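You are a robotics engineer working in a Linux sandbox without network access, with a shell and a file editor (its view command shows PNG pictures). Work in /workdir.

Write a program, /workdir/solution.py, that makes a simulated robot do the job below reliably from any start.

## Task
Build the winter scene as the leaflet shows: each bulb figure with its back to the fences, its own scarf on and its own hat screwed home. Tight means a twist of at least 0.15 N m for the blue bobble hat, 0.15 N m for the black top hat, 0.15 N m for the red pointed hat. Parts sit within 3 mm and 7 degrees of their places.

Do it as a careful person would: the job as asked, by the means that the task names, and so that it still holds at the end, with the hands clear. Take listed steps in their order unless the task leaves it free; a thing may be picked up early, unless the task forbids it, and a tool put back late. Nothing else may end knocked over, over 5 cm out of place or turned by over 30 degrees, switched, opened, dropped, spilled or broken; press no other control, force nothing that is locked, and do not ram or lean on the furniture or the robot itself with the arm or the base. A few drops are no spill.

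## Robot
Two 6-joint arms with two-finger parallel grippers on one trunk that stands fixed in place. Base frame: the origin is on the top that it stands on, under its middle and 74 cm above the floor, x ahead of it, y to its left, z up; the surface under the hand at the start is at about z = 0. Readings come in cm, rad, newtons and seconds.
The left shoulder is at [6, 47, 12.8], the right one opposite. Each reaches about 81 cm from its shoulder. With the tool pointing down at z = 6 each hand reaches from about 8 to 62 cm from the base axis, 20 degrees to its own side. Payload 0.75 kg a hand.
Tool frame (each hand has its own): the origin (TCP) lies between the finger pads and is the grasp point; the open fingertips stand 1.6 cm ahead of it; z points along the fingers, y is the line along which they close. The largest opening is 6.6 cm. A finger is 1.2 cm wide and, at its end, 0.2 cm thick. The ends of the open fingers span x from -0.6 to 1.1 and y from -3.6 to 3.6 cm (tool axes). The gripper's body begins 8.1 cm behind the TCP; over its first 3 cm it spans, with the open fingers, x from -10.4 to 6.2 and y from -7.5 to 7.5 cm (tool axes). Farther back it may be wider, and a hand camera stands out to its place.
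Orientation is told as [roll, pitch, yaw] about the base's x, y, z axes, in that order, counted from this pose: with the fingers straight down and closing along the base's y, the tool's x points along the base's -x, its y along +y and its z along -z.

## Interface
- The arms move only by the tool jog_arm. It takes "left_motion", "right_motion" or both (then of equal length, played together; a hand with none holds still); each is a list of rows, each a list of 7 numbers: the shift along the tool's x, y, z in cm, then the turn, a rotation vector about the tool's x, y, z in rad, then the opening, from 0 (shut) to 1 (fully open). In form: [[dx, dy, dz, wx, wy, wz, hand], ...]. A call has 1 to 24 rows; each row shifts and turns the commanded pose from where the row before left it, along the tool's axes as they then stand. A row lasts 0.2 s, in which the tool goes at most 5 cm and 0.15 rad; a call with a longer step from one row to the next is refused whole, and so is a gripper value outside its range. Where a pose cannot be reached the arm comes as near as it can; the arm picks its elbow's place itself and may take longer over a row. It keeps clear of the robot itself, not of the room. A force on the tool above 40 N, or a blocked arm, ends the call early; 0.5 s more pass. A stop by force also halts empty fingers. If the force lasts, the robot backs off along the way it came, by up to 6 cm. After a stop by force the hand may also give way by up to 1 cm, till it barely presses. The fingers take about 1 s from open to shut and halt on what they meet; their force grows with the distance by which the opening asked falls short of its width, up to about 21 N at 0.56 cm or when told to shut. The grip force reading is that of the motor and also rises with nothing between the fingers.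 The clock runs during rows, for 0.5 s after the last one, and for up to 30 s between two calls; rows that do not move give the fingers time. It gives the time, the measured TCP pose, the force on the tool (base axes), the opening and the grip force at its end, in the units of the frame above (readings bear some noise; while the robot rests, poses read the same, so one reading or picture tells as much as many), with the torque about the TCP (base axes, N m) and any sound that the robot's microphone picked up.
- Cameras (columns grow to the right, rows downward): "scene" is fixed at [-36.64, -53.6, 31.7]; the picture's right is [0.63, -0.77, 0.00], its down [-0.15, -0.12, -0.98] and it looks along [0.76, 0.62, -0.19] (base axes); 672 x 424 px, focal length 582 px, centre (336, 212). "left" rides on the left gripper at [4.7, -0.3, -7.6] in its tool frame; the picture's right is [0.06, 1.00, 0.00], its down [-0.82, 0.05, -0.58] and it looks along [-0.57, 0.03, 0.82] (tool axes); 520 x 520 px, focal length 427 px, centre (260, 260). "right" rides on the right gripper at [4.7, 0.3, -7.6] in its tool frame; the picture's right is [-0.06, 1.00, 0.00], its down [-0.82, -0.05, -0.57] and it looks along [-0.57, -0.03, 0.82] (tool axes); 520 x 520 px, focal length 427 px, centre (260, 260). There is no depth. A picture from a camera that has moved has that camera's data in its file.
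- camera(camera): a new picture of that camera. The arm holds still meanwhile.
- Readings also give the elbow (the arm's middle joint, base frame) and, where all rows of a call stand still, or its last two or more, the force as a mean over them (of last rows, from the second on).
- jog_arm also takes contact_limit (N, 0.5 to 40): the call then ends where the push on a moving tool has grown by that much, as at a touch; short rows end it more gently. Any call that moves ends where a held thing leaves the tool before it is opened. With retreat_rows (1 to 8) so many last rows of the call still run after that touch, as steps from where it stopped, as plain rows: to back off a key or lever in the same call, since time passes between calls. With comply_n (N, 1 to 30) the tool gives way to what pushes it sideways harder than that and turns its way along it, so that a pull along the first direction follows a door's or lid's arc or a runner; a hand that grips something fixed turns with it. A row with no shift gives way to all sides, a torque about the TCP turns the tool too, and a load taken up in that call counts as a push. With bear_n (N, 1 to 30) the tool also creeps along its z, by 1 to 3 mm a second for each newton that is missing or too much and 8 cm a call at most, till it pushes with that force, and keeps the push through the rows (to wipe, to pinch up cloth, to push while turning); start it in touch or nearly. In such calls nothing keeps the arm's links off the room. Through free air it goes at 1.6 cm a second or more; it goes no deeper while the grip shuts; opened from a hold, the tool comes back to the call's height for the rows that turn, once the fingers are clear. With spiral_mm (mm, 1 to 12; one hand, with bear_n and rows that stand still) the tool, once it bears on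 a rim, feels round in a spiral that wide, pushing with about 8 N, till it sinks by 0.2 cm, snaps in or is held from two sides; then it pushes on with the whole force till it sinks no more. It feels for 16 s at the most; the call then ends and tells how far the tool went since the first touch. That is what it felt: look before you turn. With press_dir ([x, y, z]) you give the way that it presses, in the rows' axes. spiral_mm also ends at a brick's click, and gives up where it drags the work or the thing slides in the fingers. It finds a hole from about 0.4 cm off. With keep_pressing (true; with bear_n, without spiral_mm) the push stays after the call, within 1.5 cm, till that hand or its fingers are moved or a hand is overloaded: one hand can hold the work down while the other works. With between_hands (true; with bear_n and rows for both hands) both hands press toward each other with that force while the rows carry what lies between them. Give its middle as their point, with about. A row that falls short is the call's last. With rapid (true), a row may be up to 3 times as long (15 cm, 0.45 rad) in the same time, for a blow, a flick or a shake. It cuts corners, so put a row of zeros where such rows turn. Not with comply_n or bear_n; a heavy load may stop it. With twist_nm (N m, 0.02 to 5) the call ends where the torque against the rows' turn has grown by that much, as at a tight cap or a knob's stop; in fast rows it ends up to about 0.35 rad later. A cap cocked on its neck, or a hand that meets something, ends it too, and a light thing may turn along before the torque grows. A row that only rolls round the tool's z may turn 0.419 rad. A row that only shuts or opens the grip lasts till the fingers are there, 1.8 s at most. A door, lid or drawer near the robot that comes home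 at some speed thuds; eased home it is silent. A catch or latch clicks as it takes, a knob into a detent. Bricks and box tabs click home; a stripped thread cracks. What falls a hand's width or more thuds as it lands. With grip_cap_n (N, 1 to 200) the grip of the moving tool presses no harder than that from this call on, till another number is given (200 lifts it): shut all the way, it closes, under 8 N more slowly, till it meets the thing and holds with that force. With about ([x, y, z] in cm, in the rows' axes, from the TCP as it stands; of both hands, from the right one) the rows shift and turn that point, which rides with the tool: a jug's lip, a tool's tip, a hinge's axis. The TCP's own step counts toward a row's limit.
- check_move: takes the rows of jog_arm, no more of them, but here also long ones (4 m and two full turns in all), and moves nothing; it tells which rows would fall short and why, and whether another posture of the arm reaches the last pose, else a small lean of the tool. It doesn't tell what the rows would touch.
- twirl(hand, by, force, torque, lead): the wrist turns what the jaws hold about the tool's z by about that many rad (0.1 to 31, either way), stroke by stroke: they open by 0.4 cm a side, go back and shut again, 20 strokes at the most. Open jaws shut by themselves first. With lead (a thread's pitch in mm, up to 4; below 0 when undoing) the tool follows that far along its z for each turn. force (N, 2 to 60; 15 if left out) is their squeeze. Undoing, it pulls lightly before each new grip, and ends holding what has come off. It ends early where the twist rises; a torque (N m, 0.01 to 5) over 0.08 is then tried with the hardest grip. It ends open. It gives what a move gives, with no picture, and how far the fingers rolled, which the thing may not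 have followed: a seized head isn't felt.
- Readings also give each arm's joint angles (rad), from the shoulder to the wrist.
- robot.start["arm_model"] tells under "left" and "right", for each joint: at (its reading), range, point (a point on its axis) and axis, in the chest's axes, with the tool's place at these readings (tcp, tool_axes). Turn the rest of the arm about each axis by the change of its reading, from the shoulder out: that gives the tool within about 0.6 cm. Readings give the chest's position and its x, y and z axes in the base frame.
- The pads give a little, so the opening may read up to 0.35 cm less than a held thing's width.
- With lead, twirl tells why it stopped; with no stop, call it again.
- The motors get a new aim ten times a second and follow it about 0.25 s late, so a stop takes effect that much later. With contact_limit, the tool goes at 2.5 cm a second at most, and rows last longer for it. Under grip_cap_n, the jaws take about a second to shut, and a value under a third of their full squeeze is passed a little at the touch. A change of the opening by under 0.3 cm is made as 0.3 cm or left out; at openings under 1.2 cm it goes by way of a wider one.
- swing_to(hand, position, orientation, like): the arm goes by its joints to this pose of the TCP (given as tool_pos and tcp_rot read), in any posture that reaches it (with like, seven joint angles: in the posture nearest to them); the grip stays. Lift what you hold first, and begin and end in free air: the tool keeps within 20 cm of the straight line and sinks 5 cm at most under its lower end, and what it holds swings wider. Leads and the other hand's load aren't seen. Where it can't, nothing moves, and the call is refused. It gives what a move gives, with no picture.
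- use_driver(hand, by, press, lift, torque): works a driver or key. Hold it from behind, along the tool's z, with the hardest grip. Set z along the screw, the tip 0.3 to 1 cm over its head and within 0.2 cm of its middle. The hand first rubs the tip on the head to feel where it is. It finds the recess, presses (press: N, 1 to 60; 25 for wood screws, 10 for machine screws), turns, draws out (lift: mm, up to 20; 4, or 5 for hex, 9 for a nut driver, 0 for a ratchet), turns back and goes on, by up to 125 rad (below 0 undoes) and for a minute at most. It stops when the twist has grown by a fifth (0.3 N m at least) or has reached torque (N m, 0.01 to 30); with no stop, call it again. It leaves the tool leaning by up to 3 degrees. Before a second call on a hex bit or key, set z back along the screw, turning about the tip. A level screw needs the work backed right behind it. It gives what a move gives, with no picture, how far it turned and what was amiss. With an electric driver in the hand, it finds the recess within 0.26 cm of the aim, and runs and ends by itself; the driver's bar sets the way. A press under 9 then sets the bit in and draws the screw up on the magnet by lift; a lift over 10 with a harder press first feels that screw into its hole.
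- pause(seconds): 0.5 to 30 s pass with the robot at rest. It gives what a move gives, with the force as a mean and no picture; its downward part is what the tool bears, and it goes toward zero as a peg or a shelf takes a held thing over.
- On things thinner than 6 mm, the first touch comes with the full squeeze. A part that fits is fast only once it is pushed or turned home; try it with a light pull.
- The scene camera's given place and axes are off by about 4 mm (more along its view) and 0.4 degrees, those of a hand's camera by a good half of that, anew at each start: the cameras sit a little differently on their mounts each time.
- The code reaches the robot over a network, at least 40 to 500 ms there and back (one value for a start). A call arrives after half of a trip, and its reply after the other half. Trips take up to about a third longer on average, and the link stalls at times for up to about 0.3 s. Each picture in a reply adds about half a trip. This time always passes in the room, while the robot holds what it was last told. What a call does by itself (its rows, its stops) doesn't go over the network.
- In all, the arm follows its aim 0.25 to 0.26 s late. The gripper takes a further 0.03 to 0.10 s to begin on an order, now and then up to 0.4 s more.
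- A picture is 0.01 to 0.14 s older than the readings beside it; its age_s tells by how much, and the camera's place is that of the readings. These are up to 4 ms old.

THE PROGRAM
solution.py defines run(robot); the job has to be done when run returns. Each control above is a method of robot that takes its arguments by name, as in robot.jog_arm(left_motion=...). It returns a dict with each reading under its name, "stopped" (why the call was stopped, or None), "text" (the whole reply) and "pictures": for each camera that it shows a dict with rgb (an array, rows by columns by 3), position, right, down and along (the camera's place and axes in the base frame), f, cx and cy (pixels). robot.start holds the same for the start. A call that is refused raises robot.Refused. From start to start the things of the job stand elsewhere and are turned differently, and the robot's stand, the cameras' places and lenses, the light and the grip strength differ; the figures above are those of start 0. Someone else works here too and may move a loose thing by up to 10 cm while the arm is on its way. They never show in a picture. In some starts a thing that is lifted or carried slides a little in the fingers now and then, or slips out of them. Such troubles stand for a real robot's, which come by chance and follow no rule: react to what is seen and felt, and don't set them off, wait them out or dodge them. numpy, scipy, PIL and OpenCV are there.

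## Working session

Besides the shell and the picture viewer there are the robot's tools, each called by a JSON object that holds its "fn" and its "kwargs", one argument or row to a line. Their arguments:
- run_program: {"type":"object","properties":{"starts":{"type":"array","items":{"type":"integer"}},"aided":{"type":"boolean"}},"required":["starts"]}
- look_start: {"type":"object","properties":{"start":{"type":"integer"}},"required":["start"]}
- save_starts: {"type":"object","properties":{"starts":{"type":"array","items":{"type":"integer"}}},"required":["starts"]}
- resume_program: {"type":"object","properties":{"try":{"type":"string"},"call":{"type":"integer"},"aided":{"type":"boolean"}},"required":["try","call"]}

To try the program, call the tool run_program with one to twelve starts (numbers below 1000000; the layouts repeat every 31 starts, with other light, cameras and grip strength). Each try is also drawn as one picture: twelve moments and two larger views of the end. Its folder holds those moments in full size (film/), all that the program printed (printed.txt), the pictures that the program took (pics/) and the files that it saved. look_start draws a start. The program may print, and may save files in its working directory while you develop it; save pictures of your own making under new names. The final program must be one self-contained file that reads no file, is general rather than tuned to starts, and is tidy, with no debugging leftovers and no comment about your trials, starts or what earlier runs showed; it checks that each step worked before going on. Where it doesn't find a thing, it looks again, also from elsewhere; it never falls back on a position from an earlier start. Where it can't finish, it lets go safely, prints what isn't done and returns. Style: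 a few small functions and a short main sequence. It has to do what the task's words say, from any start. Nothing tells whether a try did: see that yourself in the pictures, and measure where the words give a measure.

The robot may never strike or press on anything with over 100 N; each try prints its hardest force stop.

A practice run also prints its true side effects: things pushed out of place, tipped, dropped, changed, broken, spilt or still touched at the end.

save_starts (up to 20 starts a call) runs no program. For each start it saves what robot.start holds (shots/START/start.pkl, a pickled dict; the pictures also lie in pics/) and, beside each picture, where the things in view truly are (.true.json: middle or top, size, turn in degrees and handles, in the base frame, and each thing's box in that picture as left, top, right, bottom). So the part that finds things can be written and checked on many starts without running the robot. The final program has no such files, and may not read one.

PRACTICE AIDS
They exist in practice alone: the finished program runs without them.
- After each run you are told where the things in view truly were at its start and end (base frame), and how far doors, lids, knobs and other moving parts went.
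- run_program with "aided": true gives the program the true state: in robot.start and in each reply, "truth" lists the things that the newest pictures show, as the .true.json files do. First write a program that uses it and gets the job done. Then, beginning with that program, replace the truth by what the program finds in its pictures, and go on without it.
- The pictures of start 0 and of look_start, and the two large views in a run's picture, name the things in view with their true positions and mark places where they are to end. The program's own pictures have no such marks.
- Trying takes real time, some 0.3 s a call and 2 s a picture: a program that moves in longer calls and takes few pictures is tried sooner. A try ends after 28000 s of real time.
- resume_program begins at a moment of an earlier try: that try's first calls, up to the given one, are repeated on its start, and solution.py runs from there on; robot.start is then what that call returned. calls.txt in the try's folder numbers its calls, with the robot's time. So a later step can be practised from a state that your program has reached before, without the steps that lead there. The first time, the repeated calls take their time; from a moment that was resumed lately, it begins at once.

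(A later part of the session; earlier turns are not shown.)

```bash
cd /workdir && cat src/d_arm.py src/e_view.py
```

```text
# ---------------------------------------------------------------- arm

OPENING = 6.6
FRICTION_LAG = np.array([0.3, 0.55, 0.6, 0.25, 0.25, 0.45]) * DEG
ERROR_SPREAD = np.r_[np.array([0.8, 0.3, 0.35, 3, 1.5, 3.5, 0.17, 0.17, 0.17]) * DEG, 0.17, 0.17, 0.17,
                     0.3 * DEG, 0.3 * DEG, 0.3, 0.3, 0.1]


class Link:
    """The robot, and its newest readings of both arms."""

    def __init__(self, robot):
        self.robot, self.start, self.reply = robot, robot.start, robot.start

    def call(self, control, **arguments):
        self.reply = getattr(self.robot, control)(**arguments)
        return self.reply


class Arm:
    """One arm. Its aim and readings are in the motors' terms; all other poses are true ones, that is, calibrated."""

    def __init__(self, link, side):
        self.link, self.side = link, side
        self.motors, self.chain = (Chain(link.start["arm_model"][side], np.array(link.start["chest position"]))
                                   for _ in range(2))
        self.mount = self.lens = inv(self.read_pose()) @ camera_pose(link.start["pictures"][side])
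        self.errors = np.zeros(len(ERROR_SPREAD))
        self.sag, self.way = np.zeros(6), np.zeros(6)
        self.aim, self.opening = self.read_pose(), min(self.width, OPENING)
        self.load = self.grip = self.table_colour = None
        self.booked = []  # postures that the other arm has to leave room for

    def read(self, name):
        return np.array(self.link.reply[f"{self.side}_{name}"])

    def read_pose(self):
        return pose(Rotation.from_euler("xyz", self.read("tcp_rot")).as_matrix() @ FINGERS_DOWN,
                    self.read("tool_pos"))

    @property
    def width(self):
        return float(self.read("grip_width"))

    @property
    def q(self):
        return self.motors.solve(self.read_pose())

    @property
    def tool(self):
        return self.chain.tool(self.q)

    def assume(self, errors):
        """Takes these joint offsets and errors of the camera's mount and of the arm's stand as true."""
        self.errors, self.chain.offsets, self.lens = errors, errors[:6], nudged(self.mount, errors[6:12])
        self.chain.stand = nudged(shift(*self.chain.shoulder), np.insert(errors[12:], 2, 0))

    def reach(self, T):
        """Joint angles for a tool pose, or None where the arm does not get there with ease."""
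        q = self.chain.solve(T)
        return q if self.chain.slack(q) > 0.03 else None

    def pieces(self, q=None, width=None):
        """The shapes and poses of the hand, the limbs and what the hand holds."""
        elbow, wrist, tool = self.chain.links(self.q if q is None else q)
        limbs = [(LIMB, pose(axes_along(b - a), a)) for a, b in ((self.chain.shoulder, elbow), (elbow, wrist))]
        load = [(self.load.shape, tool @ self.grip)] if self.load else []
        return hand_pieces(tool, self.width if width is None else width) + limbs + load

    def jog(self, steps, **options):
        """Plays steps of the aim (turn, shift); returns whether they all ran as asked."""
        for first in range(0, len(steps), 24):
            part = steps[first:first + 24]
            rows = [[*map(float, s[3:]), *map(float, s[:3]), self.opening / OPENING] for s in part]
            reply = self.link.call("jog_arm", **{f"{self.side}_motion": rows}, **options)
            for step in part:
                self.aim = nudged(self.aim, step)
            if reply["stopped"] or "out of reach" in reply["text"]:
                self.forget_aim()
                self.check_load()
                return False
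        return True

    def check_load(self):
        thing = self.load
        if thing and (self.width < 0.55 * thing.width or "left the tool" in (self.link.reply["stopped"] or "")):
            thing.pose, self.load = self.tool @ self.grip, None
            thing.lose()
            raise Trouble(f"the {thing.name} has slipped out of the fingers")

    def forget_aim(self):
        self.aim = self.read_pose()
        self.sag, self.way = np.zeros(6), np.zeros(6)

    def steps_through(self, aims, pace):
        """Row steps that take the aim through these joint angles, none longer than the pace."""
        steps, here = [], self.aim
        start = self.motors.solve(here)
        for end in aims:
            for count in itertools.count(1):
                poses = [here] + [self.motors.tool(start + (end - start) * (k + 1) / count) for k in range(count)]
                leg = np.array([step_between(a, b) for a, b in zip(poses, poses[1:])])
                if length(leg[:, :3]).max() < 0.145 and length(leg[:, 3:]).max() < pace:
                    break
            steps += list(leg)
            start, here = end, poses[-1]
        return steps

    def aim_for(self, q):
        """The aim that holds the joints at q: it leads by what friction and weight take."""
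        return q + self.sag + self.way * FRICTION_LAG

    def follow(self, path, pace=3.5, still=0, **options):
        """Follows a path of joint angles."""
        before, aims = self.q, []
        for q in path:
            moving = np.abs(q - before) > 0.15 * DEG
            self.way = np.where(moving, np.sign(q - before), self.way)
            aims.append(self.aim_for(q))
            before = np.where(moving, q, before)
        return self.jog(self.steps_through(aims, pace) + [np.zeros(6)] * still, **options)

    def learn(self, share=0.7):
        """Notes how far the joints have come to rest from their aim, in free air."""
        self.sag += share * (self.motors.solve(self.aim) - self.aim_for(self.q))

    def relax(self):
        """Brings the aim back to where the arm is, so that it presses on nothing."""
        self.way = np.zeros(6)
        self.follow([self.q])

    def slide(self, offsets, **options):
        """Shifts the aim, a row for each of these offsets from where it is now; the hand keeps its direction."""
        steps = np.diff([np.zeros(3), *offsets], axis=0) @ self.aim[:3, :3]
        return self.jog([np.r_[0, 0, 0, step] for step in steps], **options)

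    def set_opening(self, width, **options):
        self.opening = float(np.clip(width, 0, OPENING))
        self.jog([np.zeros(6)], **options)

    def picture(self):
        shot = self.link.robot.camera(camera=self.side)["pictures"][self.side]
        return View(self, shot)


# ---------------------------------------------------------------- pictures

def camera_pose(shot):
    axes = np.array([shot["right"], shot["down"], shot["along"]], float).T
    return pose(Rotation.from_matrix(axes).as_matrix(), shot["position"])


def sample(image, pixels, outside=np.nan):
    """The image's values at pixel positions of any shape."""
    flat = np.clip(pixels.reshape(-1, 2), -9, 9999).astype(np.float32)
    padded = np.pad(flat, ((0, -len(flat) % 1024 or 1024), (0, 0))).reshape(-1, 1024, 2)
    values = cv2.remap(image, padded, None, cv2.INTER_LINEAR, borderValue=(outside,) * 4)
    return values.reshape((-1,) + image.shape[2:])[:len(flat)].reshape(pixels.shape[:-1] + image.shape[2:])


def hidden(eye, points, pieces, margin=0.0):
    """Which of the points lie behind one of the (shape, pose) pieces."""
    covered = np.zeros(len(points), bool)
    rays, far = unit(eye - points), length(eye - points)
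    for shape, T in pieces:
        to_middle = carry(T, shape.middle) - points
        along = (to_middle * rays).sum(1)
        near = (length(to_middle - along[:, None] * rays) < shape.radius + margin) & (along > -shape.radius) & ~covered
        start, way = carry(inv(T), points[near]), rays[near] @ T[:3, :3]
        t = np.maximum(along[near] - shape.radius, 0.4)
        blocked = np.zeros(len(t), bool)
        for _ in range(14 if near.any() else 0):
            gap = shape.distance(start + way * t[:, None]) - margin
            blocked |= (gap < 0.02) & (t < far[near])
            t += np.maximum(gap, 0.25)
        covered[near] = blocked
    return covered


def paint_odds(colours):
    """For colours told as multiples of the table's: from -1 to 1, how much they are each paint and no background."""
    logs = np.log(colours + 0.1)
    light, tint = logs.mean(-1), logs[..., ::2] - logs[..., 1:2]
    grain = 0.006 / np.exp(light)
    fits = []
    for darkest, lightest, *hue, spread in PAINTS.values():
        depth, way = length(np.array(hue)), unit(np.array(hue))
        wide, long = grain + spread, grain + spread + 0.14 * depth
        miss = (((light - np.clip(light, darkest, lightest)) / 0.15) ** 2 + ((tint @ way - depth) / long) ** 2
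                + ((tint * tint).sum(-1) - (tint @ way) ** 2) / wide ** 2)
        fits.append((1 + miss / 8) ** -5.5)
    grounds = [PAINT[name] for name in ("table", "plaque", "wood")]
    rivals = [0.01 + 0.5 * sum(fits[g] for g in grounds if g != k) for k in range(len(fits))]
    return np.array([(fit - rival) / (fit + rival) for fit, rival in zip(fits, rivals)] + [0 * light], np.float32)


class View:
    """A hand camera's picture, with the calibrated pose that it was taken from."""

    def __init__(self, arm, shot):
        self.arm, self.width, self.rgb = arm, arm.width, shot["rgb"]
        self.f, self.centre = shot["f"], np.array([shot["cx"], shot["cy"]]) - 0.5
        self.q = arm.motors.solve(camera_pose(shot) @ inv(arm.mount))
        self.image = cv2.GaussianBlur(self.rgb.astype(np.float32), (0, 0), 0.7)
        self.brightness, self.known_odds = 4 * np.log(self.image.mean(2) + 20), []
        self.place()
        self.free = self.beside_fingers()

    def place(self):
        self.tool = self.arm.chain.tool(self.q)
        self.pose = self.tool @ self.arm.lens

    def moved(self, change):
        """The same picture, as if all that it shows had been moved along with the camera."""
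        view = copy(self)
        view.pose = change @ self.pose
        return view

    @property
    def eye(self):
        return self.pose[:3, 3]

    def pixels(self, points):
        c = (points - self.eye) @ self.pose[:3, :3]
        return self.f * c[..., :2] / np.maximum(c[..., 2:], 0.5) + self.centre

    def beside_fingers(self):
        """A mask that is 1 where the picture shows the room and not this hand's fingers."""
        near = np.zeros(self.rgb.shape[:2], np.uint8)
        for shape, T in hand_pieces(self.tool, self.width)[1:]:
            cv2.fillConvexPoly(near, cv2.convexHull(self.pixels(carry(T, shape.points)).astype(np.int32)), 1)
        dark = cv2.dilate(near, np.ones((31, 31))) & (self.image.max(2) < 0.6 * np.percentile(self.image, 75))
        return 1 - cv2.dilate(dark | cv2.erode(near, np.ones((31, 31))), np.ones((7, 7))).astype(np.float32)

    @property
    def odds(self):
        """For each paint, at half size: how much the picture looks like it; 0 where it tells nothing."""
        if not self.known_odds:
            small, free = (cv2.resize(m, None, fx=0.5, fy=0.5, interpolation=cv2.INTER_AREA) for m in (self.image, self.free))
            colours = small / self.arm.table_colour
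            odds = paint_odds(colours)
            odds[PAINT["white"]][small.min(2) > 238] = odds[PAINT["plaque"]][small.min(2) > 238] = 0.7
            self.known_odds.append(np.pad(odds * free, ((0, 0), (1, 1), (1, 1))))
        return self.known_odds[0]

    def paint(self, index, pixels):
        if index == PAINT["bright"]:
            return sample(self.brightness, pixels, 0)
        return sample(self.odds[index], pixels / 2 + 0.75, 0)

    def cells(self, points):
        """Where the points lie in the flattened maps of the odds."""
        size = len(self.odds[0])
        cells = np.clip(self.pixels(points) / 2 + 1.25, 0, size - 1).astype(np.int32)
        return cells[..., 1] * size + cells[..., 0]

    def unexplained(self, pieces):
        """A map like those of the odds that is 1 where the picture shows the room, and none of these pieces."""
        mask = np.pad(self.free[::2, ::2], 1)
        for shape, T in pieces:
            points = carry(T, shape.points + 0.15 * shape.normals)
            points = points[(points - self.eye) @ self.pose[:3, 2] > 3]
            if len(points):
                cv2.fillConvexPoly(mask, cv2.convexHull((self.pixels(points) / 2 + 1.25).astype(np.int32)), 0)
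        return mask

    def shows(self, points):
        """Which of the points lie in the free part of the picture."""
        return (sample(self.free, self.pixels(points), 0) > 0.5) & ((points - self.eye) @ self.pose[:3, 2] > 5)

    def find_edges(self, points, normals, paints, reach):
        """Looks for each outline point's edge within a reach of pixels.

        Returns how far outward it lies (pixels), the pixels to a cm there, and whether it was looked for and found.
        """
        across = (normals @ self.pose[:3, :3])[:, :2]
        scale = self.f / np.maximum((points - self.eye) @ self.pose[:3, 2], 0.5) / np.maximum(length(across), 0.2)
        s = np.arange(-reach - 2.5, reach + 2.6, 0.5)
        line = self.pixels(points)[:, None] + unit(across)[:, None] * s[:, None]
        colour, free = np.nan_to_num(sample(self.image, line)), sample(self.free, line, 0) > 0.99
        like = np.zeros(line.shape[:2])
        for index in np.unique(paints):
            like[paints == index] = self.paint(index, line[paints == index])
        contrast = length(colour[:, 2:-6] - colour[:, 6:-2]) * (free[:, :-8] & free[:, 8:])
        score = contrast * np.clip(0.2 + like[:, :-8] - like[:, 8:], 0, 1) * np.exp(-0.5 * (s[4:-4] / reach) ** 2)
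        peak = (contrast[:, 1:-1] >= contrast[:, :-2]) & (contrast[:, 1:-1] >= contrast[:, 2:])
        k, i = np.argmax(score[:, 1:-1] * peak, 1) + 1, np.arange(len(points))
        a, b, c = (contrast[i, k + d] for d in (-1, 0, 1))
        offset = s[4:-4][k] + 0.25 * np.clip((a - c) / np.minimum(a - 2 * b + c, -1e-6), -1, 1)
        looked = free[:, len(s) // 2 - 4] & free[:, len(s) // 2 + 4]
        return offset, scale, looked, looked & peak[i, k - 1] & (b > 10) & (score[i, k] > 1.5)


@dataclass
class Fit:
    pose: np.ndarray
    information: np.ndarray
    count: int
    support: float
    likeness: float = 0.0

    @property
    def merit(self):
        return self.likeness + self.support * min(1, self.count / 150)

    def good(self, count=30, support=0.55):
        return self.count >= count and self.support >= support


def doubt(turn, move, tilt=None, height=None):
    """Information matrix of a pose's step for these standard deviations."""
    tilt, height = tilt or turn, height or move
    return np.diag(np.array([tilt, tilt, turn, move, move, height], float) ** -2)


def fit_outline(shape, guess, views, prior, others=(), reaches=(8, 6, 4, 3, 2, 2), start=None, focus=None):
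    """The pose near the guess at which the shape's outline lies on the pictures' edges, above all near the focus points."""
    T = guess if start is None else start
    for reach in reaches:
        rows, offsets, places, looked_for = [], [], [], 0
        for view in views:
            points, normals, paints = shape.outline(carry(inv(T), view.eye))
            world, outward = carry(T, points), normals @ T[:3, :3].T
            own = [] if shape is PLAQUE else [(shape, T)]
            shown = ~(hidden(view.eye, world + 0.12 * outward, own) | hidden(view.eye, world, [*others, *view.robot], 0.1))
            offset, scale, looked, found = view.find_edges(world[shown], outward[shown], paints[shown], reach)
            rows.append((np.c_[np.cross(points, normals), normals][shown] * scale[:, None])[found])
            offsets.append(offset[found])
            places.append(world[shown][found])
            looked_for += looked.sum()
        J, offsets, places = map(np.concatenate, (rows, offsets, places))
        heed = 1 if focus is None else 0.06 + 6 / (1 + (length(places[:, None] - focus).min(1) / 2.4) ** 6)
        step, back = np.zeros(6), step_between(T, guess)
        for soft in np.array([1.0, 0.5, 0.3, 0.25]) * reach:
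            weight = heed / (1 + ((offsets - J @ step) / soft) ** 2) ** 2 / (0.3 + 0.2 * reach) ** 2
            information = J.T @ (J * weight[:, None])
            step = np.linalg.solve(information + prior, J.T @ (weight * offsets) + prior @ back)
        T = nudged(T, step)
    count = int((np.abs(offsets - J @ step) < 1.2).sum())
    return Fit(T, information, count, count / max(looked_for, 1))


# ---------------------------------------------------------------- plaque and calibration

def search_plaque(view, near=None, spread=40.0):
    """The plaque's rough pose, from matching its rims against the picture as seen from above."""
    cell, centre = 0.3, np.array([32.0, 5.0]) if near is None else near[:2, 3]
    ticks = np.arange(-spread - 17, spread + 17, cell)
    floor = np.c_[grid(ticks, ticks) + centre, np.full(len(ticks) ** 2, PLAQUE.TOP)]
    light = np.where(view.free > 0, cv2.GaussianBlur(view.brightness, (0, 0), 1.2), np.nan)
    top = sample(light.astype(np.float32), view.pixels(floor)).reshape(len(ticks), -1)
    slope = np.nan_to_num(np.stack(np.gradient(top), -1))
    slope = cv2.GaussianBlur(slope / (length(slope)[..., None] + 0.12), (0, 0), 0.8).astype(np.float32)
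    turns = np.arange(0, 360, 3) * DEG if near is None else heading(near) + np.arange(-12, 13, 2) * DEG
    best = (-np.inf,)
    for turn, scale in itertools.product(turns, (0.95, 1.0, 1.05)):
        template = np.zeros((119, 119, 2), np.float32)
        cells = np.round(scale * PLAQUE.rim @ rot_z(turn).T / cell).astype(int) + 59
        np.add.at(template, (cells[:, 0], cells[:, 1]), -(PLAQUE.outward @ rot_z(turn).T)[:, :2])
        _, score, _, (j, i) = cv2.minMaxLoc(cv2.matchTemplate(slope, template, cv2.TM_CCORR))
        best = max(best, (score, turn, scale, i + 59, j + 59))
    _, turn, scale, i, j = best
    middle = view.eye + (np.array([*(centre + ticks[[i, j]]), PLAQUE.TOP]) - view.eye) / scale
    return pose(rot_z(turn), middle - PLAQUE.TOP * UP)


def sight_plaque(view, near=None, others=()):
    """The plaque as this picture alone has it, looked for ever more widely; None if it is not seen."""
    loose = doubt(0.1, 2.0)
    for spread in (40,) if near is None else (0, 5, 40):
        guess = search_plaque(view, near if spread < 40 else None, spread) if spread else near
        fit = fit_outline(PLAQUE, guess, [view], loose, others, (9, 7, 5, 4, 3, 2, 2))
        if fit.good(60, 0.75):
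            return fit
    return None


def table_colour(views, plaque):
    """The colour of the table round the plaque, in these pictures."""
    around = carry(plaque, np.r_[grid(np.arange(-17, 18, 2), (-10, 10), (0,)), grid((-18, 18), np.arange(-8, 9, 2), (0,))])
    colours = np.concatenate([sample(v.image, v.pixels(around), 0)[sample(v.free, v.pixels(around), 0) > 0.9] for v in views])
    return np.median(colours[np.ptp(colours, axis=1) < 0.25 * colours.max(1)], 0)


def calibrate(arms, sightings, plaque):
    """Fits the arms' errors and the plaque's pose to sightings: (view, plaque in camera axes, information)."""
    noise = np.linalg.inv(doubt(0.02 * DEG, 0.025))
    weights = [np.linalg.cholesky(np.linalg.inv(0.5 * np.linalg.inv(info + doubt(0.1, 2.0)) + noise)).T
               for *_, info in sightings]
    spread = np.tile(ERROR_SPREAD, len(arms))

    def misses(x):
        for arm, errors in zip(arms, np.split(x[3:], len(arms))):
            arm.assume(errors)
        T = pose(rot_z(x[2]), (x[0], x[1], 0))
        for view, *_ in sightings:
            view.place()
        return np.concatenate([W @ step_between(view.pose @ seen, T) for (view, seen, _), W in zip(sightings, weights)]
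                              + [x[3:] / spread])

    start = np.concatenate([plaque[:2, 3], [heading(plaque)]] + [arm.errors for arm in arms])
    x = least_squares(misses, start, x_scale=np.r_[1, 1, 0.03, spread], loss="soft_l1", f_scale=2.5, max_nfev=15).x
    each = length(misses(x)[:6 * len(sightings)].reshape(-1, 6))
    return pose(rot_z(x[2]), (x[0], x[1], 0)), each
```

```bash
cd /workdir && cat src/f_move.py src/g_find.py
```

```text
# ---------------------------------------------------------------- moving among things

LOOKING_AXES = [hand_axes(*angles) for angles in grid(np.arange(0, 360, 20), np.arange(-75, 76, 15), (-20, 0, 20)) * DEG]


def gap_between(moving, fixed, enough=5.0):
    """The least distance from the moving pieces to the fixed ones, up to what is enough."""
    for shape, T in moving:
        middle = carry(T, shape.middle)
        near = [(s, S) for s, S in fixed if length(carry(S, s.middle) - middle) < s.radius + shape.radius + enough]
        points = carry(T, shape.points) if near else None
        for other, S in near:
            local = (points - S[:3, 3]) @ S[:3, :3]
            local = local[(np.abs(local - other.middle) < other.half + max(enough, 0)).all(1)]
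            enough = min(enough, other.distance(local).min(initial=enough))
    return enough


def lowest(pieces):
    """The height of the pieces' lowest point, leaving out the limbs."""
    return min(T[2, 3] + (shape.points @ T[2, :3]).min() for shape, T in pieces if shape is not LIMB)


def straight(chain, A, B, step=1.0):
    """Joint angles along the straight way between two tool poses."""
    way = step_between(A, B)
    count = 1 + int(max(length(way[3:]) / step, length(way[:3]) / 0.1))
    return [chain.solve(nudged(A, way * (k + 1) / count)) for k in range(count)]


def joint_distance(a, b):
    """About the longest way that a point of the hand travels between two postures."""
    return length((a - b) * [50, 50, 40, 22, 22, 11])


def route(arm, goal, obstacles, margin=2.5, height=11.0):
    """Postures that lead to the goal by free air: clear of the obstacles and well above the table."""
    ends = [arm.q, goal]

    def room_at(q):
        pieces = arm.pieces(q)
        return np.array([gap_between(pieces, obstacles, margin), min(lowest(pieces[:3]), lowest(pieces) + height / 2)])

    rooms = [room_at(q) for q in ends]

    def free(q):
        """Near its ends the way may be about as tight and as low as they are."""
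        near_ends = [room - 0.1 + np.array([0.05, 0.25]) * joint_distance(q, end) for room, end in zip(rooms, ends)]
        return (room_at(q) >= np.min([(margin, height), *near_ends], 0)).all()

    def open_way(a, b):
        shares = np.linspace(0, 1, 2 + int(joint_distance(a, b) / 2.5))[1:]
        return all(free(a + (b - a) * s) for s in np.random.default_rng(0).permutation(shares))

    def stops_near(q):
        """The posture itself, then ever more raised and drawn back ones that can be reached from it."""
        yield q
        T, inward = arm.chain.tool(q), unit(arm.chain.shoulder - arm.chain.tool(q)[:3, 3]) * [1, 1, 0]
        for up, back, tip in ((6, 0, 0), (6, 0, 0.3), (6, 4, 0), (12, 5, 0), (12, 0, 0.5), (12, 12, 0), (20, 10, 0.4),
                              (2, 12, 0), (25, 20, 0.5)):
            stop = arm.chain.solve(pose(rot(tip * np.cross(UP, inward)) @ T[:3, :3], T[:3, 3] + up * UP + back * inward))
            stop = np.clip(q + wrap(stop - q), arm.chain.low + 0.04, arm.chain.high - 0.04)
            if open_way(q, stop):
                yield stop

    firsts, lasts = [], []
    for first, last in itertools.zip_longest(stops_near(ends[0]), stops_near(goal)):
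        known = len(firsts), len(lasts)
        firsts += [] if first is None else [first]
        lasts += [] if last is None else [last]
        for (i, a), (j, b) in itertools.product(enumerate(firsts), enumerate(lasts)):
            if (i >= known[0] or j >= known[1]) and open_way(a, b):
                return [a] * (i > 0) + [b] * (j > 0) + [goal]
    return None


def travel(scene, arm, goal):
    """Takes the arm to a posture by free air; returns whether it got there."""
    stops = route(arm, goal, scene.obstacles(arm))
    if stops is None:
        return False
    arm.booked = []
    if not arm.follow([q for stop in stops for q in (stop, stop, stop)]):
        if scene.link.reply["stopped"]:
            raise Trouble(f"the {arm.side} arm was stopped on its way")
        return False
    arm.learn()
    return True


def park(scene, arm):
    """Draws the arm back to its own side; returns whether it got there."""
    homes = (pose(hand_axes(0, -20 * DEG), (32, side * arm.chain.shoulder[1], z)) for side, z in ((0.95, 30), (0.8, 36)))
    return any(travel(scene, arm, arm.chain.solve(home)) for home in homes)


def go_to(scene, arm, goal, later=()):
    """Takes the arm to a posture, and the other arm out of its way, also for the postures that come later."""
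    mate = scene.other(arm)
    mate.booked = []
    if min(gap_between(arm.pieces(q), mate.pieces(), 4) for q in (goal, *later)) < 4 or not travel(scene, arm, goal):
        if not (park(scene, mate) and travel(scene, arm, goal)):
            raise Trouble(f"the {arm.side} arm finds no way")
    arm.booked = list(later)


def glide(arm, T, pace=1.0, **options):
    """Moves the tool in a straight line."""
    return arm.follow(straight(arm.chain, arm.tool, T, pace), 1.5 * pace, **options)


def viewpoints(arm, target, distance):
    """Postures, with the camera's place, that have the target just clear of the fingertips."""
    sight = carry(arm.lens, distance * unit(np.array([0, -0.22, 1.0])))
    tools = np.array([pose(R, target - R @ sight) for R in LOOKING_AXES])
    postures = arm.chain.solve(tools)
    within = arm.chain.slack(postures) > 0.06
    return zip(postures[within], (tools @ arm.lens)[within, :3, 3])


def look(scene, arm, points, distances=(30,), slope=60 * DEG, earlier=(), without=(), floor=11.0):
    """Takes a picture of the points from a clear place, looking down at about the slope and unlike the earlier views."""
    points = np.atleast_2d(points)
    target, obstacles, options, here = points.mean(0), scene.obstacles(arm), [], arm.q
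    screens = scene.screens(arm, without)
    if arm.opening < OPENING:
        arm.set_opening(OPENING)
    for rank, distance in enumerate(distances):
        for q, eye in viewpoints(arm, target, distance):
            way = unit(eye - target)
            alike = sum(np.exp(-(length(way - unit(view.eye - target)) / 0.8) ** 2) for view in earlier)
            cost = 2 * (np.arcsin(way[2]) - slope) ** 2 + 3 * alike + 0.15 * rank + joint_distance(q, here) / 300
            options.append((cost, q, eye))
    good = []
    for cost, q, eye in sorted(options, key=lambda option: option[0]):
        if len(good) > 3 and cost > good[3][0]:
            break
        if lowest(arm.pieces(q)) > floor and gap_between(arm.pieces(q), obstacles, 2.5) >= 2.5:
            covered = hidden(eye, points, screens).mean()
            good = sorted(good + [(cost + 3 * covered, q)] * int(covered < 0.8), key=lambda option: option[0])
    for _, q in good[:8]:
        if travel(scene, arm, q):
            return scene.picture(arm)
    return None


# ---------------------------------------------------------------- finding things

RANDOM = np.random.default_rng(1)


def likeness(shape, poses, views, count=100, edge=1.0):
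    """For each pose, up to 1: how well the shape's paints fill its outline in the views, and end there.

    Each view comes with a mask of what counts in it.
    """
    points, paints = (column[:, :1 + (edge > 0), :count] for column in shape.looks)
    R, p = poses[:, :3, :3], poses[:, :3, 3]
    middles, total, seen = R @ shape.middle + p, np.zeros(len(poses)), np.zeros(len(poses))
    for view, mask in views:
        k = np.flatnonzero(view.shows(middles) & (length(middles - view.eye) < 50 + shape.radius))
        side = (np.einsum("hi,hij->hj", view.eye - middles[k], R[k]) @ SIDES.T).argmax(1)
        cells = view.cells(points[side] @ R[k, None].swapaxes(2, 3) + p[k, None, None])
        counts = mask.take(cells)
        odds = view.odds.take(cells + paints[side] * mask.size)
        inside, beside = (odds[:, 0] * counts[:, 0]).mean(1), (np.maximum(odds[:, -1], 0) * counts[:, -1]).sum(1)
        share = counts[:, 0].mean(1)
        total[k] += np.maximum(inside - edge * share * (beside + 2) / (counts[:, -1].sum(1) + 4), -0.3)
        seen[k] += share
    return total / (seen + 1.2)


def jostled(poses, shape, spread):
    """The poses, each tilted, turned and moved at random about the shape's middle."""
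    steps = RANDOM.normal(size=(len(poses), 6)) * spread
    moved = poses.copy()
    moved[:, :3, :3] = Rotation.from_rotvec(steps[:, :3]).as_matrix() @ poses[:, :3, :3]
    moved[:, :3, 3] += steps[:, 3:] + (poses - moved)[:, :3, :3] @ shape.middle
    return moved


def climb(shape, poses, views, spread, tries, count):
    """Each pose replaced by the likeliest of some near it; best first, with their likenesses."""
    around = np.array([poses] + [jostled(poses, shape, spread) for _ in range(tries)])
    scores = likeness(shape, around.reshape(-1, 4, 4), views, count).reshape(tries + 1, -1)
    order = np.argsort(-scores.max(0))
    return around[scores.argmax(0)[order], order], scores.max(0)[order]


def distinct(shape, poses, count, apart):
    """The first poses that differ from one another in place or in the way that they point."""
    marks = np.c_[poses[:, :3, :3] @ shape.middle + poses[:, :3, 3], 2 * apart * poses[:, :3, 2]]
    return poses[np.sort(np.unique(np.round(marks / apart), axis=0, return_index=True)[1])[:count]]


def search(shape, rests, views, spots, spread):
    """Likely poses of a shape, best first, with their likenesses: each way to rest is tried at each spot."""
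    poses = np.repeat(rests, len(spots), 0)
    poses[:, :3, 3] += np.tile(spots, (len(rests), 1))
    scores = np.concatenate([likeness(shape, some, views, 10, 0) for some in np.array_split(poses, 1 + len(poses) // 9000)])
    poses = poses[np.argsort(-scores)[:2500]]
    for kept, tries, count, size in ((2500, 1, 20, 1), (400, 6, 30, 1), (120, 10, 50, 0.8), (40, 16, 100, 0.6),
                                     (16, 30, 100, 0.4), (12, 30, 100, 0.3), (12, 30, 100, 0.2)):
        poses, scores = climb(shape, distinct(shape, poses, kept, 3 * spread[3] / size ** 0.5), views, size * spread, tries, count)
    return poses, scores


def resting(shape, tilts, turns, rolls=(0,)):
    """Poses of the shape at these angles in degrees, with its middle over the origin and its lowest point at z = 0."""
    poses = []
    for turn, tilt, roll in grid(turns, tilts, rolls) * DEG:
        R = rot_z(turn) @ rot_x(tilt) @ rot_z(roll)
        poses.append(pose(R, [*-(R @ shape.middle)[:2], -(shape.points @ R[2]).min()]))
    return poses


def face_turn(shape, T, views, others):
    """The turn about its own axis that best puts a figure's marks where the pictures show them."""
    points, paints, grounds = map(np.array, zip(*shape.marks))
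    turns = np.arange(-180, 180, 4) * DEG
    spots = np.array([carry(T @ pose(rot_z(turn)), points) for turn in turns])
    outward = unit(spots - carry(T, points * [0, 0, 1] - [0, 0, 0.5]))
    scores = np.zeros(len(turns))
    for view in views:
        cells, size = view.cells(spots), view.odds[0].size
        mark, ground = view.odds.take(cells + paints * size), view.odds.take(cells + grounds * size)
        facing = np.clip(3 * (unit(view.eye - spots) * outward).sum(-1) - 0.8, 0, 1)
        facing *= ~hidden(view.eye, spots.reshape(-1, 3), others + view.robot).reshape(facing.shape)
        scores += (facing * (2 * np.maximum(mark - np.maximum(ground, -0.5), 0) - 0.3 * np.maximum(ground, 0))).mean(1)
    return turns[scores.argmax()]


def resting_fit(shape, T, masked, others):
    """The fit of a thing that rests near this pose; one that is nearly upright is taken to be quite so."""
    views = [view for view, _ in masked if view.shows(carry(T, shape.middle)[None])[0]]
    views = sorted(views, key=lambda view: length(view.eye - T[:3, 3]))[:5]
    if not views:
        return Fit(T, np.zeros((6, 6)), 0, 0)
    fit = fit_outline(shape, T, views, doubt(0.2, 0.5), others, (8, 6, 4, 3, 2))
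    T, tilt = fit.pose, 0.05
    if lean(T) < 5 * DEG:
        T, tilt = pose(rot_z(heading(T)), carry(T, shape.middle)) @ shift(*-shape.middle), 1e-4
    if shape.marks:
        T = T @ pose(rot_z(face_turn(shape, T, views, others)))
    fit = fit_outline(shape, T, views, doubt(0.07, 0.2, tilt), others, (4, 3, 2, 2))
    fit.likeness = likeness(shape, fit.pose[None], masked)[0]
    return fit


def find(thing, views, others, near=None, reach=14.0):
    """The fit of a thing at its likeliest pose on the table; the other pieces are known to be something else."""
    shape = thing.shape
    spots = grid(np.arange(8, 70, 1.4), np.arange(-54, 62, 1.4), (0.2, 1.2))
    if near is not None:
        spots = spots[length(spots[:, :2] - near[:2]) < reach]
    rolls = thing.turns[:2 if shape.marks else 1]
    rests = resting(shape, (0,), thing.turns) + resting(shape, thing.tilts, range(0, 360, 30), rolls)
    masked = [(view, view.unexplained([p for p in others if p[0].radius < 10] + view.robot)) for view in views]
    poses, _ = search(shape, rests, masked, spots, np.array([0.08, 0.08, 0.15, 0.4, 0.4, 0.4]))
    return max((resting_fit(shape, T, masked, others) for T in distinct(shape, poses, 4, 2)), key=lambda fit: fit.merit)


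def poses_near(shape, guess, masked, turn, move):
    """The guess, and the likeliest poses that are about this far from it."""
    spread = np.array([turn, turn, turn / 2, move, move, move])
    poses = np.r_[[guess], jostled(np.array([guess] * 7), shape, spread)]
    for size in (0.7, 0.5, 0.35, 0.2):
        poses, _ = climb(shape, poses, masked, size * spread, 20, 100)
    return [guess, *distinct(shape, poses, 2, 1)]


def masks_for(thing, T, views, others):
    """The views, each with a mask that leaves out the robot and the things that stand in front of this one."""
    def in_front(view):
        far = length(view.eye - carry(T, thing.shape.middle))
        return [(shape, S) for shape, S in others if shape.radius < 10 and length((S - T)[:2, 3]) > 2
                and length(view.eye - carry(S, shape.middle)) < far]

    return [(view, view.unexplained(in_front(view) + view.robot[1:3])) for view in views]


def find_near(thing, views, others):
    """The fit of a thing that rests about where it is thought to be."""
    masked = masks_for(thing, thing.pose, views, others)
    poses = poses_near(thing.shape, thing.pose, masked, 0.1, 0.5)
    if thing.shape is FENCE:
        poses += [poses[1] @ shift(x=picket) for picket in (-1.6, 1.6)]
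    return max((resting_fit(thing.shape, T, masked, others) for T in poses), key=lambda fit: fit.merit)


class Ground:
    """The table from above, in cells of 1 cm: where it looks bare and where it looks like wood."""
    CORNER, SIZE = np.array([6, -58]), (78, 124)

    def __init__(self, views):
        self.bare, self.wood = self.looks(views, "table", 0), self.looks(views, "wood", 0.8)
        self.room = cv2.distanceTransform((cv2.blur(self.bare, (2, 2)) > 0.1).astype(np.uint8), cv2.DIST_L2, 0)

    def looks(self, views, paint, height):
        cells = grid(*map(np.arange, self.SIZE), (height,)) + [*self.CORNER, 0]
        total, count = np.zeros((2, len(cells)), np.float32)
        for view in views:
            k = np.flatnonzero(view.shows(cells) & (length(cells - view.eye) < 60))
            k = k[~hidden(view.eye, cells[k], view.robot)]
            total[k] += view.paint(PAINT[paint], view.pixels(cells[k]))
            count[k] += 1
        return (total / np.maximum(count, 1)).reshape(self.SIZE)

    def find_patch(self, image, half, turns):
        """The pose of the rectangle that best covers a patch of the image, which is then wiped from it."""
        best = (-np.inf,)
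        for turn in np.array(turns) * DEG:
            outside = (np.abs(grid(*[np.arange(-30, 31)] * 2) @ rot_z(turn)[:2, :2]) - half).max(1).reshape(61, 61)
            template = (np.clip(-2 * outside, -1, 1) * (outside < 3)).astype(np.float32)
            _, score, _, (j, i) = cv2.minMaxLoc(cv2.filter2D(image, -1, template, borderType=cv2.BORDER_CONSTANT))
            best = max(best, (score, turn, i, j))
        T = pose(rot_z(best[1]), (*(self.CORNER + best[2:]), 0))
        self.wipe(image, T, half)
        return T

    def wipe(self, image, T, half):
        corners = carry(T, grid((-1, 1), (-1, 1), (0,)) * [*half, 0])[:, :2] - self.CORNER
        cv2.fillConvexPoly(image, cv2.convexHull(np.round(corners[:, ::-1]).astype(np.int32)), 0)

    def furniture(self, views, plaque):
        """The two boards, told apart by the edges of their rails, and the leaflet."""
        def best_fit(shape, T):
            near = sorted(views, key=lambda view: length(view.eye + 30 * view.pose[:3, 2] - T[:3, 3]))[:8]
            return max((fit_outline(shape, T @ pose(rot_z(k * np.pi)), near, doubt(0.05, 1, 0.001, 0.02), (), (9, 6, 4, 2))
                        for k in (0, 1)), key=lambda fit: fit.support)

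        wood, covered = np.maximum(self.wood - 0.2, 0), np.maximum(0.1 - self.bare, 0)
        patches = [self.find_patch(wood, (12, 13), range(0, 180, 2)) for _ in range(2)]
        pairs = [[(shape, best_fit(shape, T)) for shape, T in zip((FIGURE_BOARD, HAT_BOARD), order)]
                 for order in (patches, patches[::-1])]
        boards = [(shape, fit.pose) for shape, fit in max(pairs, key=lambda pair: sum(fit.support for _, fit in pair))]
        for shape, T in boards + [(PLAQUE, plaque)]:
            self.wipe(covered, T, shape.half[:2] + 1)
        return boards + [(LEAFLET, self.find_patch(covered.clip(0, 0.2), LEAFLET.half[:2], range(60, 121, 3)))]

    def free_spots(self, radius):
        """Points on bare table with this much room around them."""
        return np.c_[np.argwhere(self.room > radius) + self.CORNER, np.zeros((self.room > radius).sum())]
```

```bash
cd /workdir && cat src/h_job.py src/j_plan.py exp/p1.py
```

```text
# ---------------------------------------------------------------- the job

ANY_TURN = tuple(range(0, 360, 15))


@dataclass(eq=False)
class Thing:
    """A part of the scene. Its angles are in degrees."""
    name: str
    shape: Shape
    base: "Thing" = None  # what it goes into or onto
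    spot: tuple = (0, 0, 0)  # where it is put, in the base's frame
    fits: tuple = ANY_TURN  # the turns that it may have there
    depth: float = 1.1  # how far it goes down into or over its base
    thread: float = 0.0  # how much farther it is screwed
    tips: tuple = ((0, 0, 0.3),)  # the points that meet the base first
    pinch: float = 0.0  # the height at which the fingers take it
    width: float = 0.0  # its width there
    turns: tuple = (0,)  # turns that look different
    tilts: tuple = ()  # tilts at which it may lie about
    pose: np.ndarray = None
    last_seen: np.ndarray = None
    placed: bool = False
    tight: bool = False

    @property
    def middle(self):
        return carry(self.pose, self.shape.middle)

    @property
    def snug(self):
        """Whether it goes into a close hole, rather than loosely over a figure."""
        return self.base.shape is PLAQUE

    @property
    def done(self):
        return self.placed and (self.tight or not self.thread)

    def places(self):
        return [self.base.pose @ pose(rot_z(turn * DEG), self.spot) for turn in self.fits]

    def in_place(self):
        """Whether it sits in its place, as nearly as pictures can tell."""
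        if self.base.pose is None or not self.base.placed:
            return False
        off = min((inv(place) @ self.pose for place in self.places()), key=lambda T: abs(heading(T)))
        aside, above = length(carry(off, self.shape.middle)[:2]), off[2, 3]
        return bool(aside < 0.5 and -0.45 - self.thread < above < 0.45 and lean(off) < 6 * DEG and abs(heading(off)) < 30 * DEG)

    def lose(self):
        """Notes that it is no longer where it was."""
        self.last_seen, self.pose, self.placed, self.tight = self.last_seen if self.pose is None else self.middle, None, False, False


def leaflet_steps(plaque):
    """The parts, step by step as the leaflet has them; the figures face the plaque's -y, away from the fences."""
    figures = [Thing(name, shape, plaque, (*pocket, 0.7), (0,), pinch=10.2, width=2.5, turns=(0, 180, 90, 270), tilts=(104,))
               for name, shape, pocket in zip(("penguin", "snowman", "elf"), (PENGUIN, SNOWMAN, ELF), PLAQUE.POCKETS)]
    scarves = [Thing(f"{paint} scarf", scarf(paint), figure, (0, 0, 6.2), depth=5.3, pinch=0.75, width=5.55)
               for paint, figure in zip(("yellow", "red", "purple"), figures)]
    hats = [Thing(f"{name} hat", shape, figure, (0, 0, 10.08), depth=1.4, thread=0.72, pinch=1.6, width=3.35, tilts=(tilt,))
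            for name, shape, tilt, figure in zip(("bobble", "top", "pointed"), (BOBBLE_HAT, TOP_HAT, POINTED_HAT),
                                                 (100, 97, 108), figures)]
    sides = (("left", -1), ("right", 1))
    fences = [Thing(f"{name} fence", FENCE, plaque, (4.7 * side, 5, 0.7), (0, 180), tips=((-3, 0, 0.3), (3, 0, 0.3)),
                    pinch=5.15, width=0.72, turns=ANY_TURN[:12], tilts=(90,)) for name, side in sides]
    trees = [Thing(f"{name} tree", TREE, plaque, (12.5 * side, 4, 0.7), pinch=3.45, width=3.85, tilts=(75, 102))
             for name, side in sides]
    return [figures, scarves, hats, fences, trees]


class Scene:
    """What is known of the arms and of the things on the table."""

    def __init__(self, robot):
        self.link = Link(robot)
        self.arms = [Arm(self.link, side) for side in ("left", "right")]
        self.plaque = Thing("plaque", PLAQUE, placed=True)
        self.steps = leaflet_steps(self.plaque)
        self.things = [thing for step in self.steps for thing in step]
        self.room = [(shape, np.eye(4)) for shape in (TRUNK, WALLS)]
        self.furniture, self.ground = [(UNSEEN, np.eye(4))], None

    def other(self, arm):
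        return self.arms[arm is self.arms[0]]

    def riders(self, base):
        return [thing for thing in self.things if thing.base is base and thing.placed]

    def move_base(self, base, T):
        """Notes a thing's new pose; what sits on it has gone along."""
        for rider in self.riders(base):
            self.move_base(rider, T @ inv(base.pose) @ rider.pose)
        base.pose = T

    def pieces(self, without=()):
        """The shapes and poses of what stands on the table."""
        left_out = [*without, *(arm.load for arm in self.arms)]
        return self.furniture + [(t.shape, t.pose) for t in (self.plaque, *self.things) if t.pose is not None and t not in left_out]

    def obstacles(self, arm):
        mate = self.other(arm)
        return self.room + self.pieces() + [piece for q in (mate.q, *mate.booked) for piece in mate.pieces(q)]

    def screens(self, arm, without=()):
        """What may hide things from this arm's camera."""
        mate = self.other(arm)
        return [p for p in self.pieces(without) if p[0] is not UNSEEN] + mate.pieces()[:5 if mate.load in without else None]

    def picture(self, arm):
        view = arm.picture()
        bases = [(ARM_BASE, shift(*a.chain.shoulder[:2])) for a in self.arms]
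        view.robot = self.other(arm).pieces()[:5] + arm.pieces()[3:5] + bases
        view.tools = {a: a.tool for a in self.arms}
        return view


# ---------------------------------------------------------------- planning

PAD = 0.8  # how far ahead of the TCP the fingers pinch
LIFT = 2.6  # how far a thing is lifted straight up from where it rests


@dataclass
class Move:
    cost: float
    arm: Arm
    grip: np.ndarray  # the thing's pose in the tool's frame
    place: np.ndarray
    last: bool = True


def grip_for(thing, azimuth, pitch):
    """The thing's pose in the tool's frame when it is pinched across its axis."""
    return inv(shift(z=thing.pinch) @ pose(hand_axes(azimuth, pitch)) @ shift(z=-PAD))


def jaws_for(thing):
    return min(thing.width + 1.8, OPENING)


def grips_of(thing):
    """Grips in which the shut fingers touch the thing only where they pinch it."""
    grips = []
    for pitch in np.arange(-90, 91, 10) * DEG:
        fingers = hand_pieces(inv(grip_for(thing, 0, pitch)), thing.width + 0.4)
        if gap_between(fingers, [(thing.shape, np.eye(4))], 1) > 0:
            grips += [grip_for(thing, turn * DEG, pitch) for turn in ((0, 180) if thing.shape is FENCE else ANY_TURN)]
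    return np.array(grips)


def rise_for(thing):
    """How far above its place a thing is held before it goes in."""
    return thing.depth + (1.8 if thing.snug else 1.0)


def holds(arm, thing, places, grips, rise, ease=1.0):
    """For each place and grip: the postures at it, over it and with the fingers drawn off; and a cost for their strain."""
    T = np.array(places)[:, None] @ np.linalg.inv(grips)
    spans = [carry(grip, thing.shape.points) for grip in grips]
    back = np.array([shift(z=span[np.abs(span[:, 0]) < 2, 2].min(initial=0) - 2.4) for span in spans])
    leaning = arm.chain.solve(np.array([T @ back @ pose(rot_y(lean)) for lean in (0, 0.2, -0.2)]))
    first_easy = np.minimum(arm.chain.slack(leaning), 0.1).argmax(0)
    off = np.take_along_axis(leaning, first_easy[None, ..., None], 0)[0]
    postures = np.stack([arm.chain.solve(T), arm.chain.solve(shift(z=rise) @ T), off], -2)
    slack = arm.chain.slack(postures).min(-1)
    strain = 0.6 * np.arccos(np.clip(-T[..., 2, 2], -1, 1)) ** 2 + 4 * np.maximum(0.4 - slack, 0) ** 2
    return postures, np.where((slack > 0.025 + 0.035 * ease) & (np.ptp(postures, axis=-2).max(-1) < 0.9), strain, np.inf)


def crowding(arm, thing, postures, obstacles, ease=1.0):
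    """A cost for how near the open hand comes to other things; infinite if it would touch."""
    at, _, off = postures
    cost = 0
    for q in (at, (at + off) / 2, off):
        hand, *fingers, upper, fore = arm.pieces(q, jaws_for(thing))[:5]
        tips = gap_between(fingers, obstacles, min(1.2, lowest(fingers)))
        body = gap_between([hand, upper, fore], obstacles, min(3.0, lowest([hand])))
        if tips < 0.25 * ease - 0.1 or body < 0.5 * ease + 0.15:
            return np.inf
        cost = max(cost, (1.2 - tips) ** 2 + 0.2 * (3 - body) ** 2)
    return cost


def best_hold(scene, arm, thing, places, grips, rise, ease=0.0):
    """The easiest way for an arm to hold a thing at one of the places, as (cost, place, grip, postures), or None."""
    postures, costs = holds(arm, thing, places, grips, rise, ease)
    costs = costs + joint_distance(postures[..., 1, :], arm.q) / 150
    obstacles, best = scene.room + scene.pieces([thing]), (np.inf,)
    for p, g in zip(*np.unravel_index(np.argsort(costs, None), costs.shape)):
        if not costs[p, g] < best[0] - 0.05:
            break
        cost = costs[p, g] + crowding(arm, thing, postures[p, g], obstacles, ease)
        if cost < best[0]:
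            best = (cost, places[p], grips[g], postures[p, g])
    return best if best[0] < np.inf else None


class Planner:
    """Finds ways to bring a thing to its place, where needed by setting it down and taking it anew."""

    def __init__(self, scene, thing):
        self.scene, self.thing, self.grips = scene, thing, grips_of(thing)
        self.obstacles, self.known = scene.room + scene.pieces([thing]), {}

    def crowding(self, arm, postures):
        key = (arm.side, *postures[0].round(3), *postures[2].round(2))
            self.known[key] = crowding(arm, self.thing, postures, self.obstacles)

    def move(self, start, places, rise, limit=np.inf):
        """The cheapest single move from the start to one of the places, or None."""
        best, askew = None, np.arccos(np.clip(-self.grips[:, 2, 2], -1, 1))
        for arm in self.scene.arms:
            (takes,), (take_costs,) = holds(arm, self.thing, [start], self.grips, LIFT)
            usable = np.flatnonzero(take_costs + askew < limit)
            if not len(usable):
                continue
            puts, costs = holds(arm, self.thing, places, self.grips[usable], rise)
            costs = costs + (take_costs + askew)[usable]
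            for p, k in zip(*np.unravel_index(np.argsort(costs, None), costs.shape)):
                if not costs[p, k] < limit - 0.1:
                    break
                cost = costs[p, k] + self.crowding(arm, takes[usable[k]])
                if cost < limit and cost + self.crowding(arm, puts[p, k]) < limit:
                    limit = cost + self.crowding(arm, puts[p, k])
                    best = Move(limit, arm, self.grips[usable[k]], places[p])
        return best

    def spots(self, count=7):
        """Free points on the table, well apart, that the arms reach with ease."""
        radius = self.thing.shape.radius + 1.5
        spots = self.scene.ground.free_spots(radius)
        spots = spots[np.min([shape.distance(carry(inv(T), spots + UP)) for shape, T in self.obstacles], 0) > radius]
        far = np.array([np.abs(length((spots - arm.chain.shoulder)[:, :2]) - 42) for arm in self.scene.arms])
        spots, chosen = spots[np.argsort(far.min(0) + 0.15 * length(spots - self.thing.middle))], []
        while len(spots) and len(chosen) < count:
            chosen.append(spots[0])
            spots = spots[length(spots - spots[0]) > 7]
        return chosen

    def rests(self, start, lying):
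        """Ways to set the thing down, each a list of poses that are equally good for what follows."""
        shape, spots = self.thing.shape, self.spots()
        if not lying and self.thing.shape not in (TREE, FENCE):
            yield from ([shift(*spot) @ T for T in resting(shape, (0,), ANY_TURN)] for spot in spots)
        if lying and lean(start) > 45 * DEG:
            way, roll = Rotation.from_matrix(start[:3, :3]).as_euler("ZXZ", degrees=True)[::2]
            for spot, turn in itertools.product(spots, range(0, 360, 45)):
                yield [shift(*spot) @ resting(shape, self.thing.tilts[-1:], (turn,), (roll,))[0]]

    def plan(self, start, relays, limit):
        """The first move of a way with at most so many relays, in which no move costs more than the limit."""
        if not relays:
            face_known = lean(start) < 45 * DEG or not self.thing.shape.marks
            return self.move(start, self.thing.places(), rise_for(self.thing), limit) if face_known else None
        for places in itertools.chain(self.rests(start, False), self.rests(start, True) if start is self.thing.pose else ()):
            move = self.move(start, places, LIFT, limit)
            if move and any(self.plan(move.place, fewer, limit) for fewer in range(relays)):
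                move.last = False
                return move
        return None


def plan_move(scene, thing):
    """The next move on the thing's way to its place."""
    planner = Planner(scene, thing)
    for relays, limit in ((0, 3.5), (1, 3.5), (0, 7), (1, 7), (2, 7)):
        move = planner.plan(thing.pose, relays, limit)
        if move:
            return move
    raise Trouble(f"there is no way to bring the {thing.name} to its place")
from dev import *
seed=int(sys.argv[2]) if len(sys.argv)>2 else 0
for n in eval(sys.argv[1]):
    sc=truth_scene(n,seed);out=[];t0=time.time()
    for step in sc.steps:
        for th in step*2:
            if th.placed:continue
            if th.pose is None:out.append(th.name+' unknown');th.pose=th.places()[0];th.placed=True;continue
            s=''
            try:
                for k in range(4):
                    t=time.time();m=plan_move(sc,th);th.pose=m.place;s+=' %s%.0f/%.1f'%(m.arm.side[0],180-lean(m.grip)/DEG,m.cost)+('' if m.last else '>%s%s'%('L' if lean(m.place)>1 else 'U',m.place[:2,3].round()))+(' (%.0fs)'%(time.time()-t) if time.time()-t>4 else '')
                    if m.last:th.pose=th.pose@shift(z=-th.thread);th.placed=True;break
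                if k or m.cost>2.2:out.append(th.name+s)
            except Trouble as e:out.append(th.name+s+' FAIL(%.0fs)'%(time.time()-t))
    print(n,' | '.join(out),'%.0fs'%(time.time()-t0),flush=True)
```

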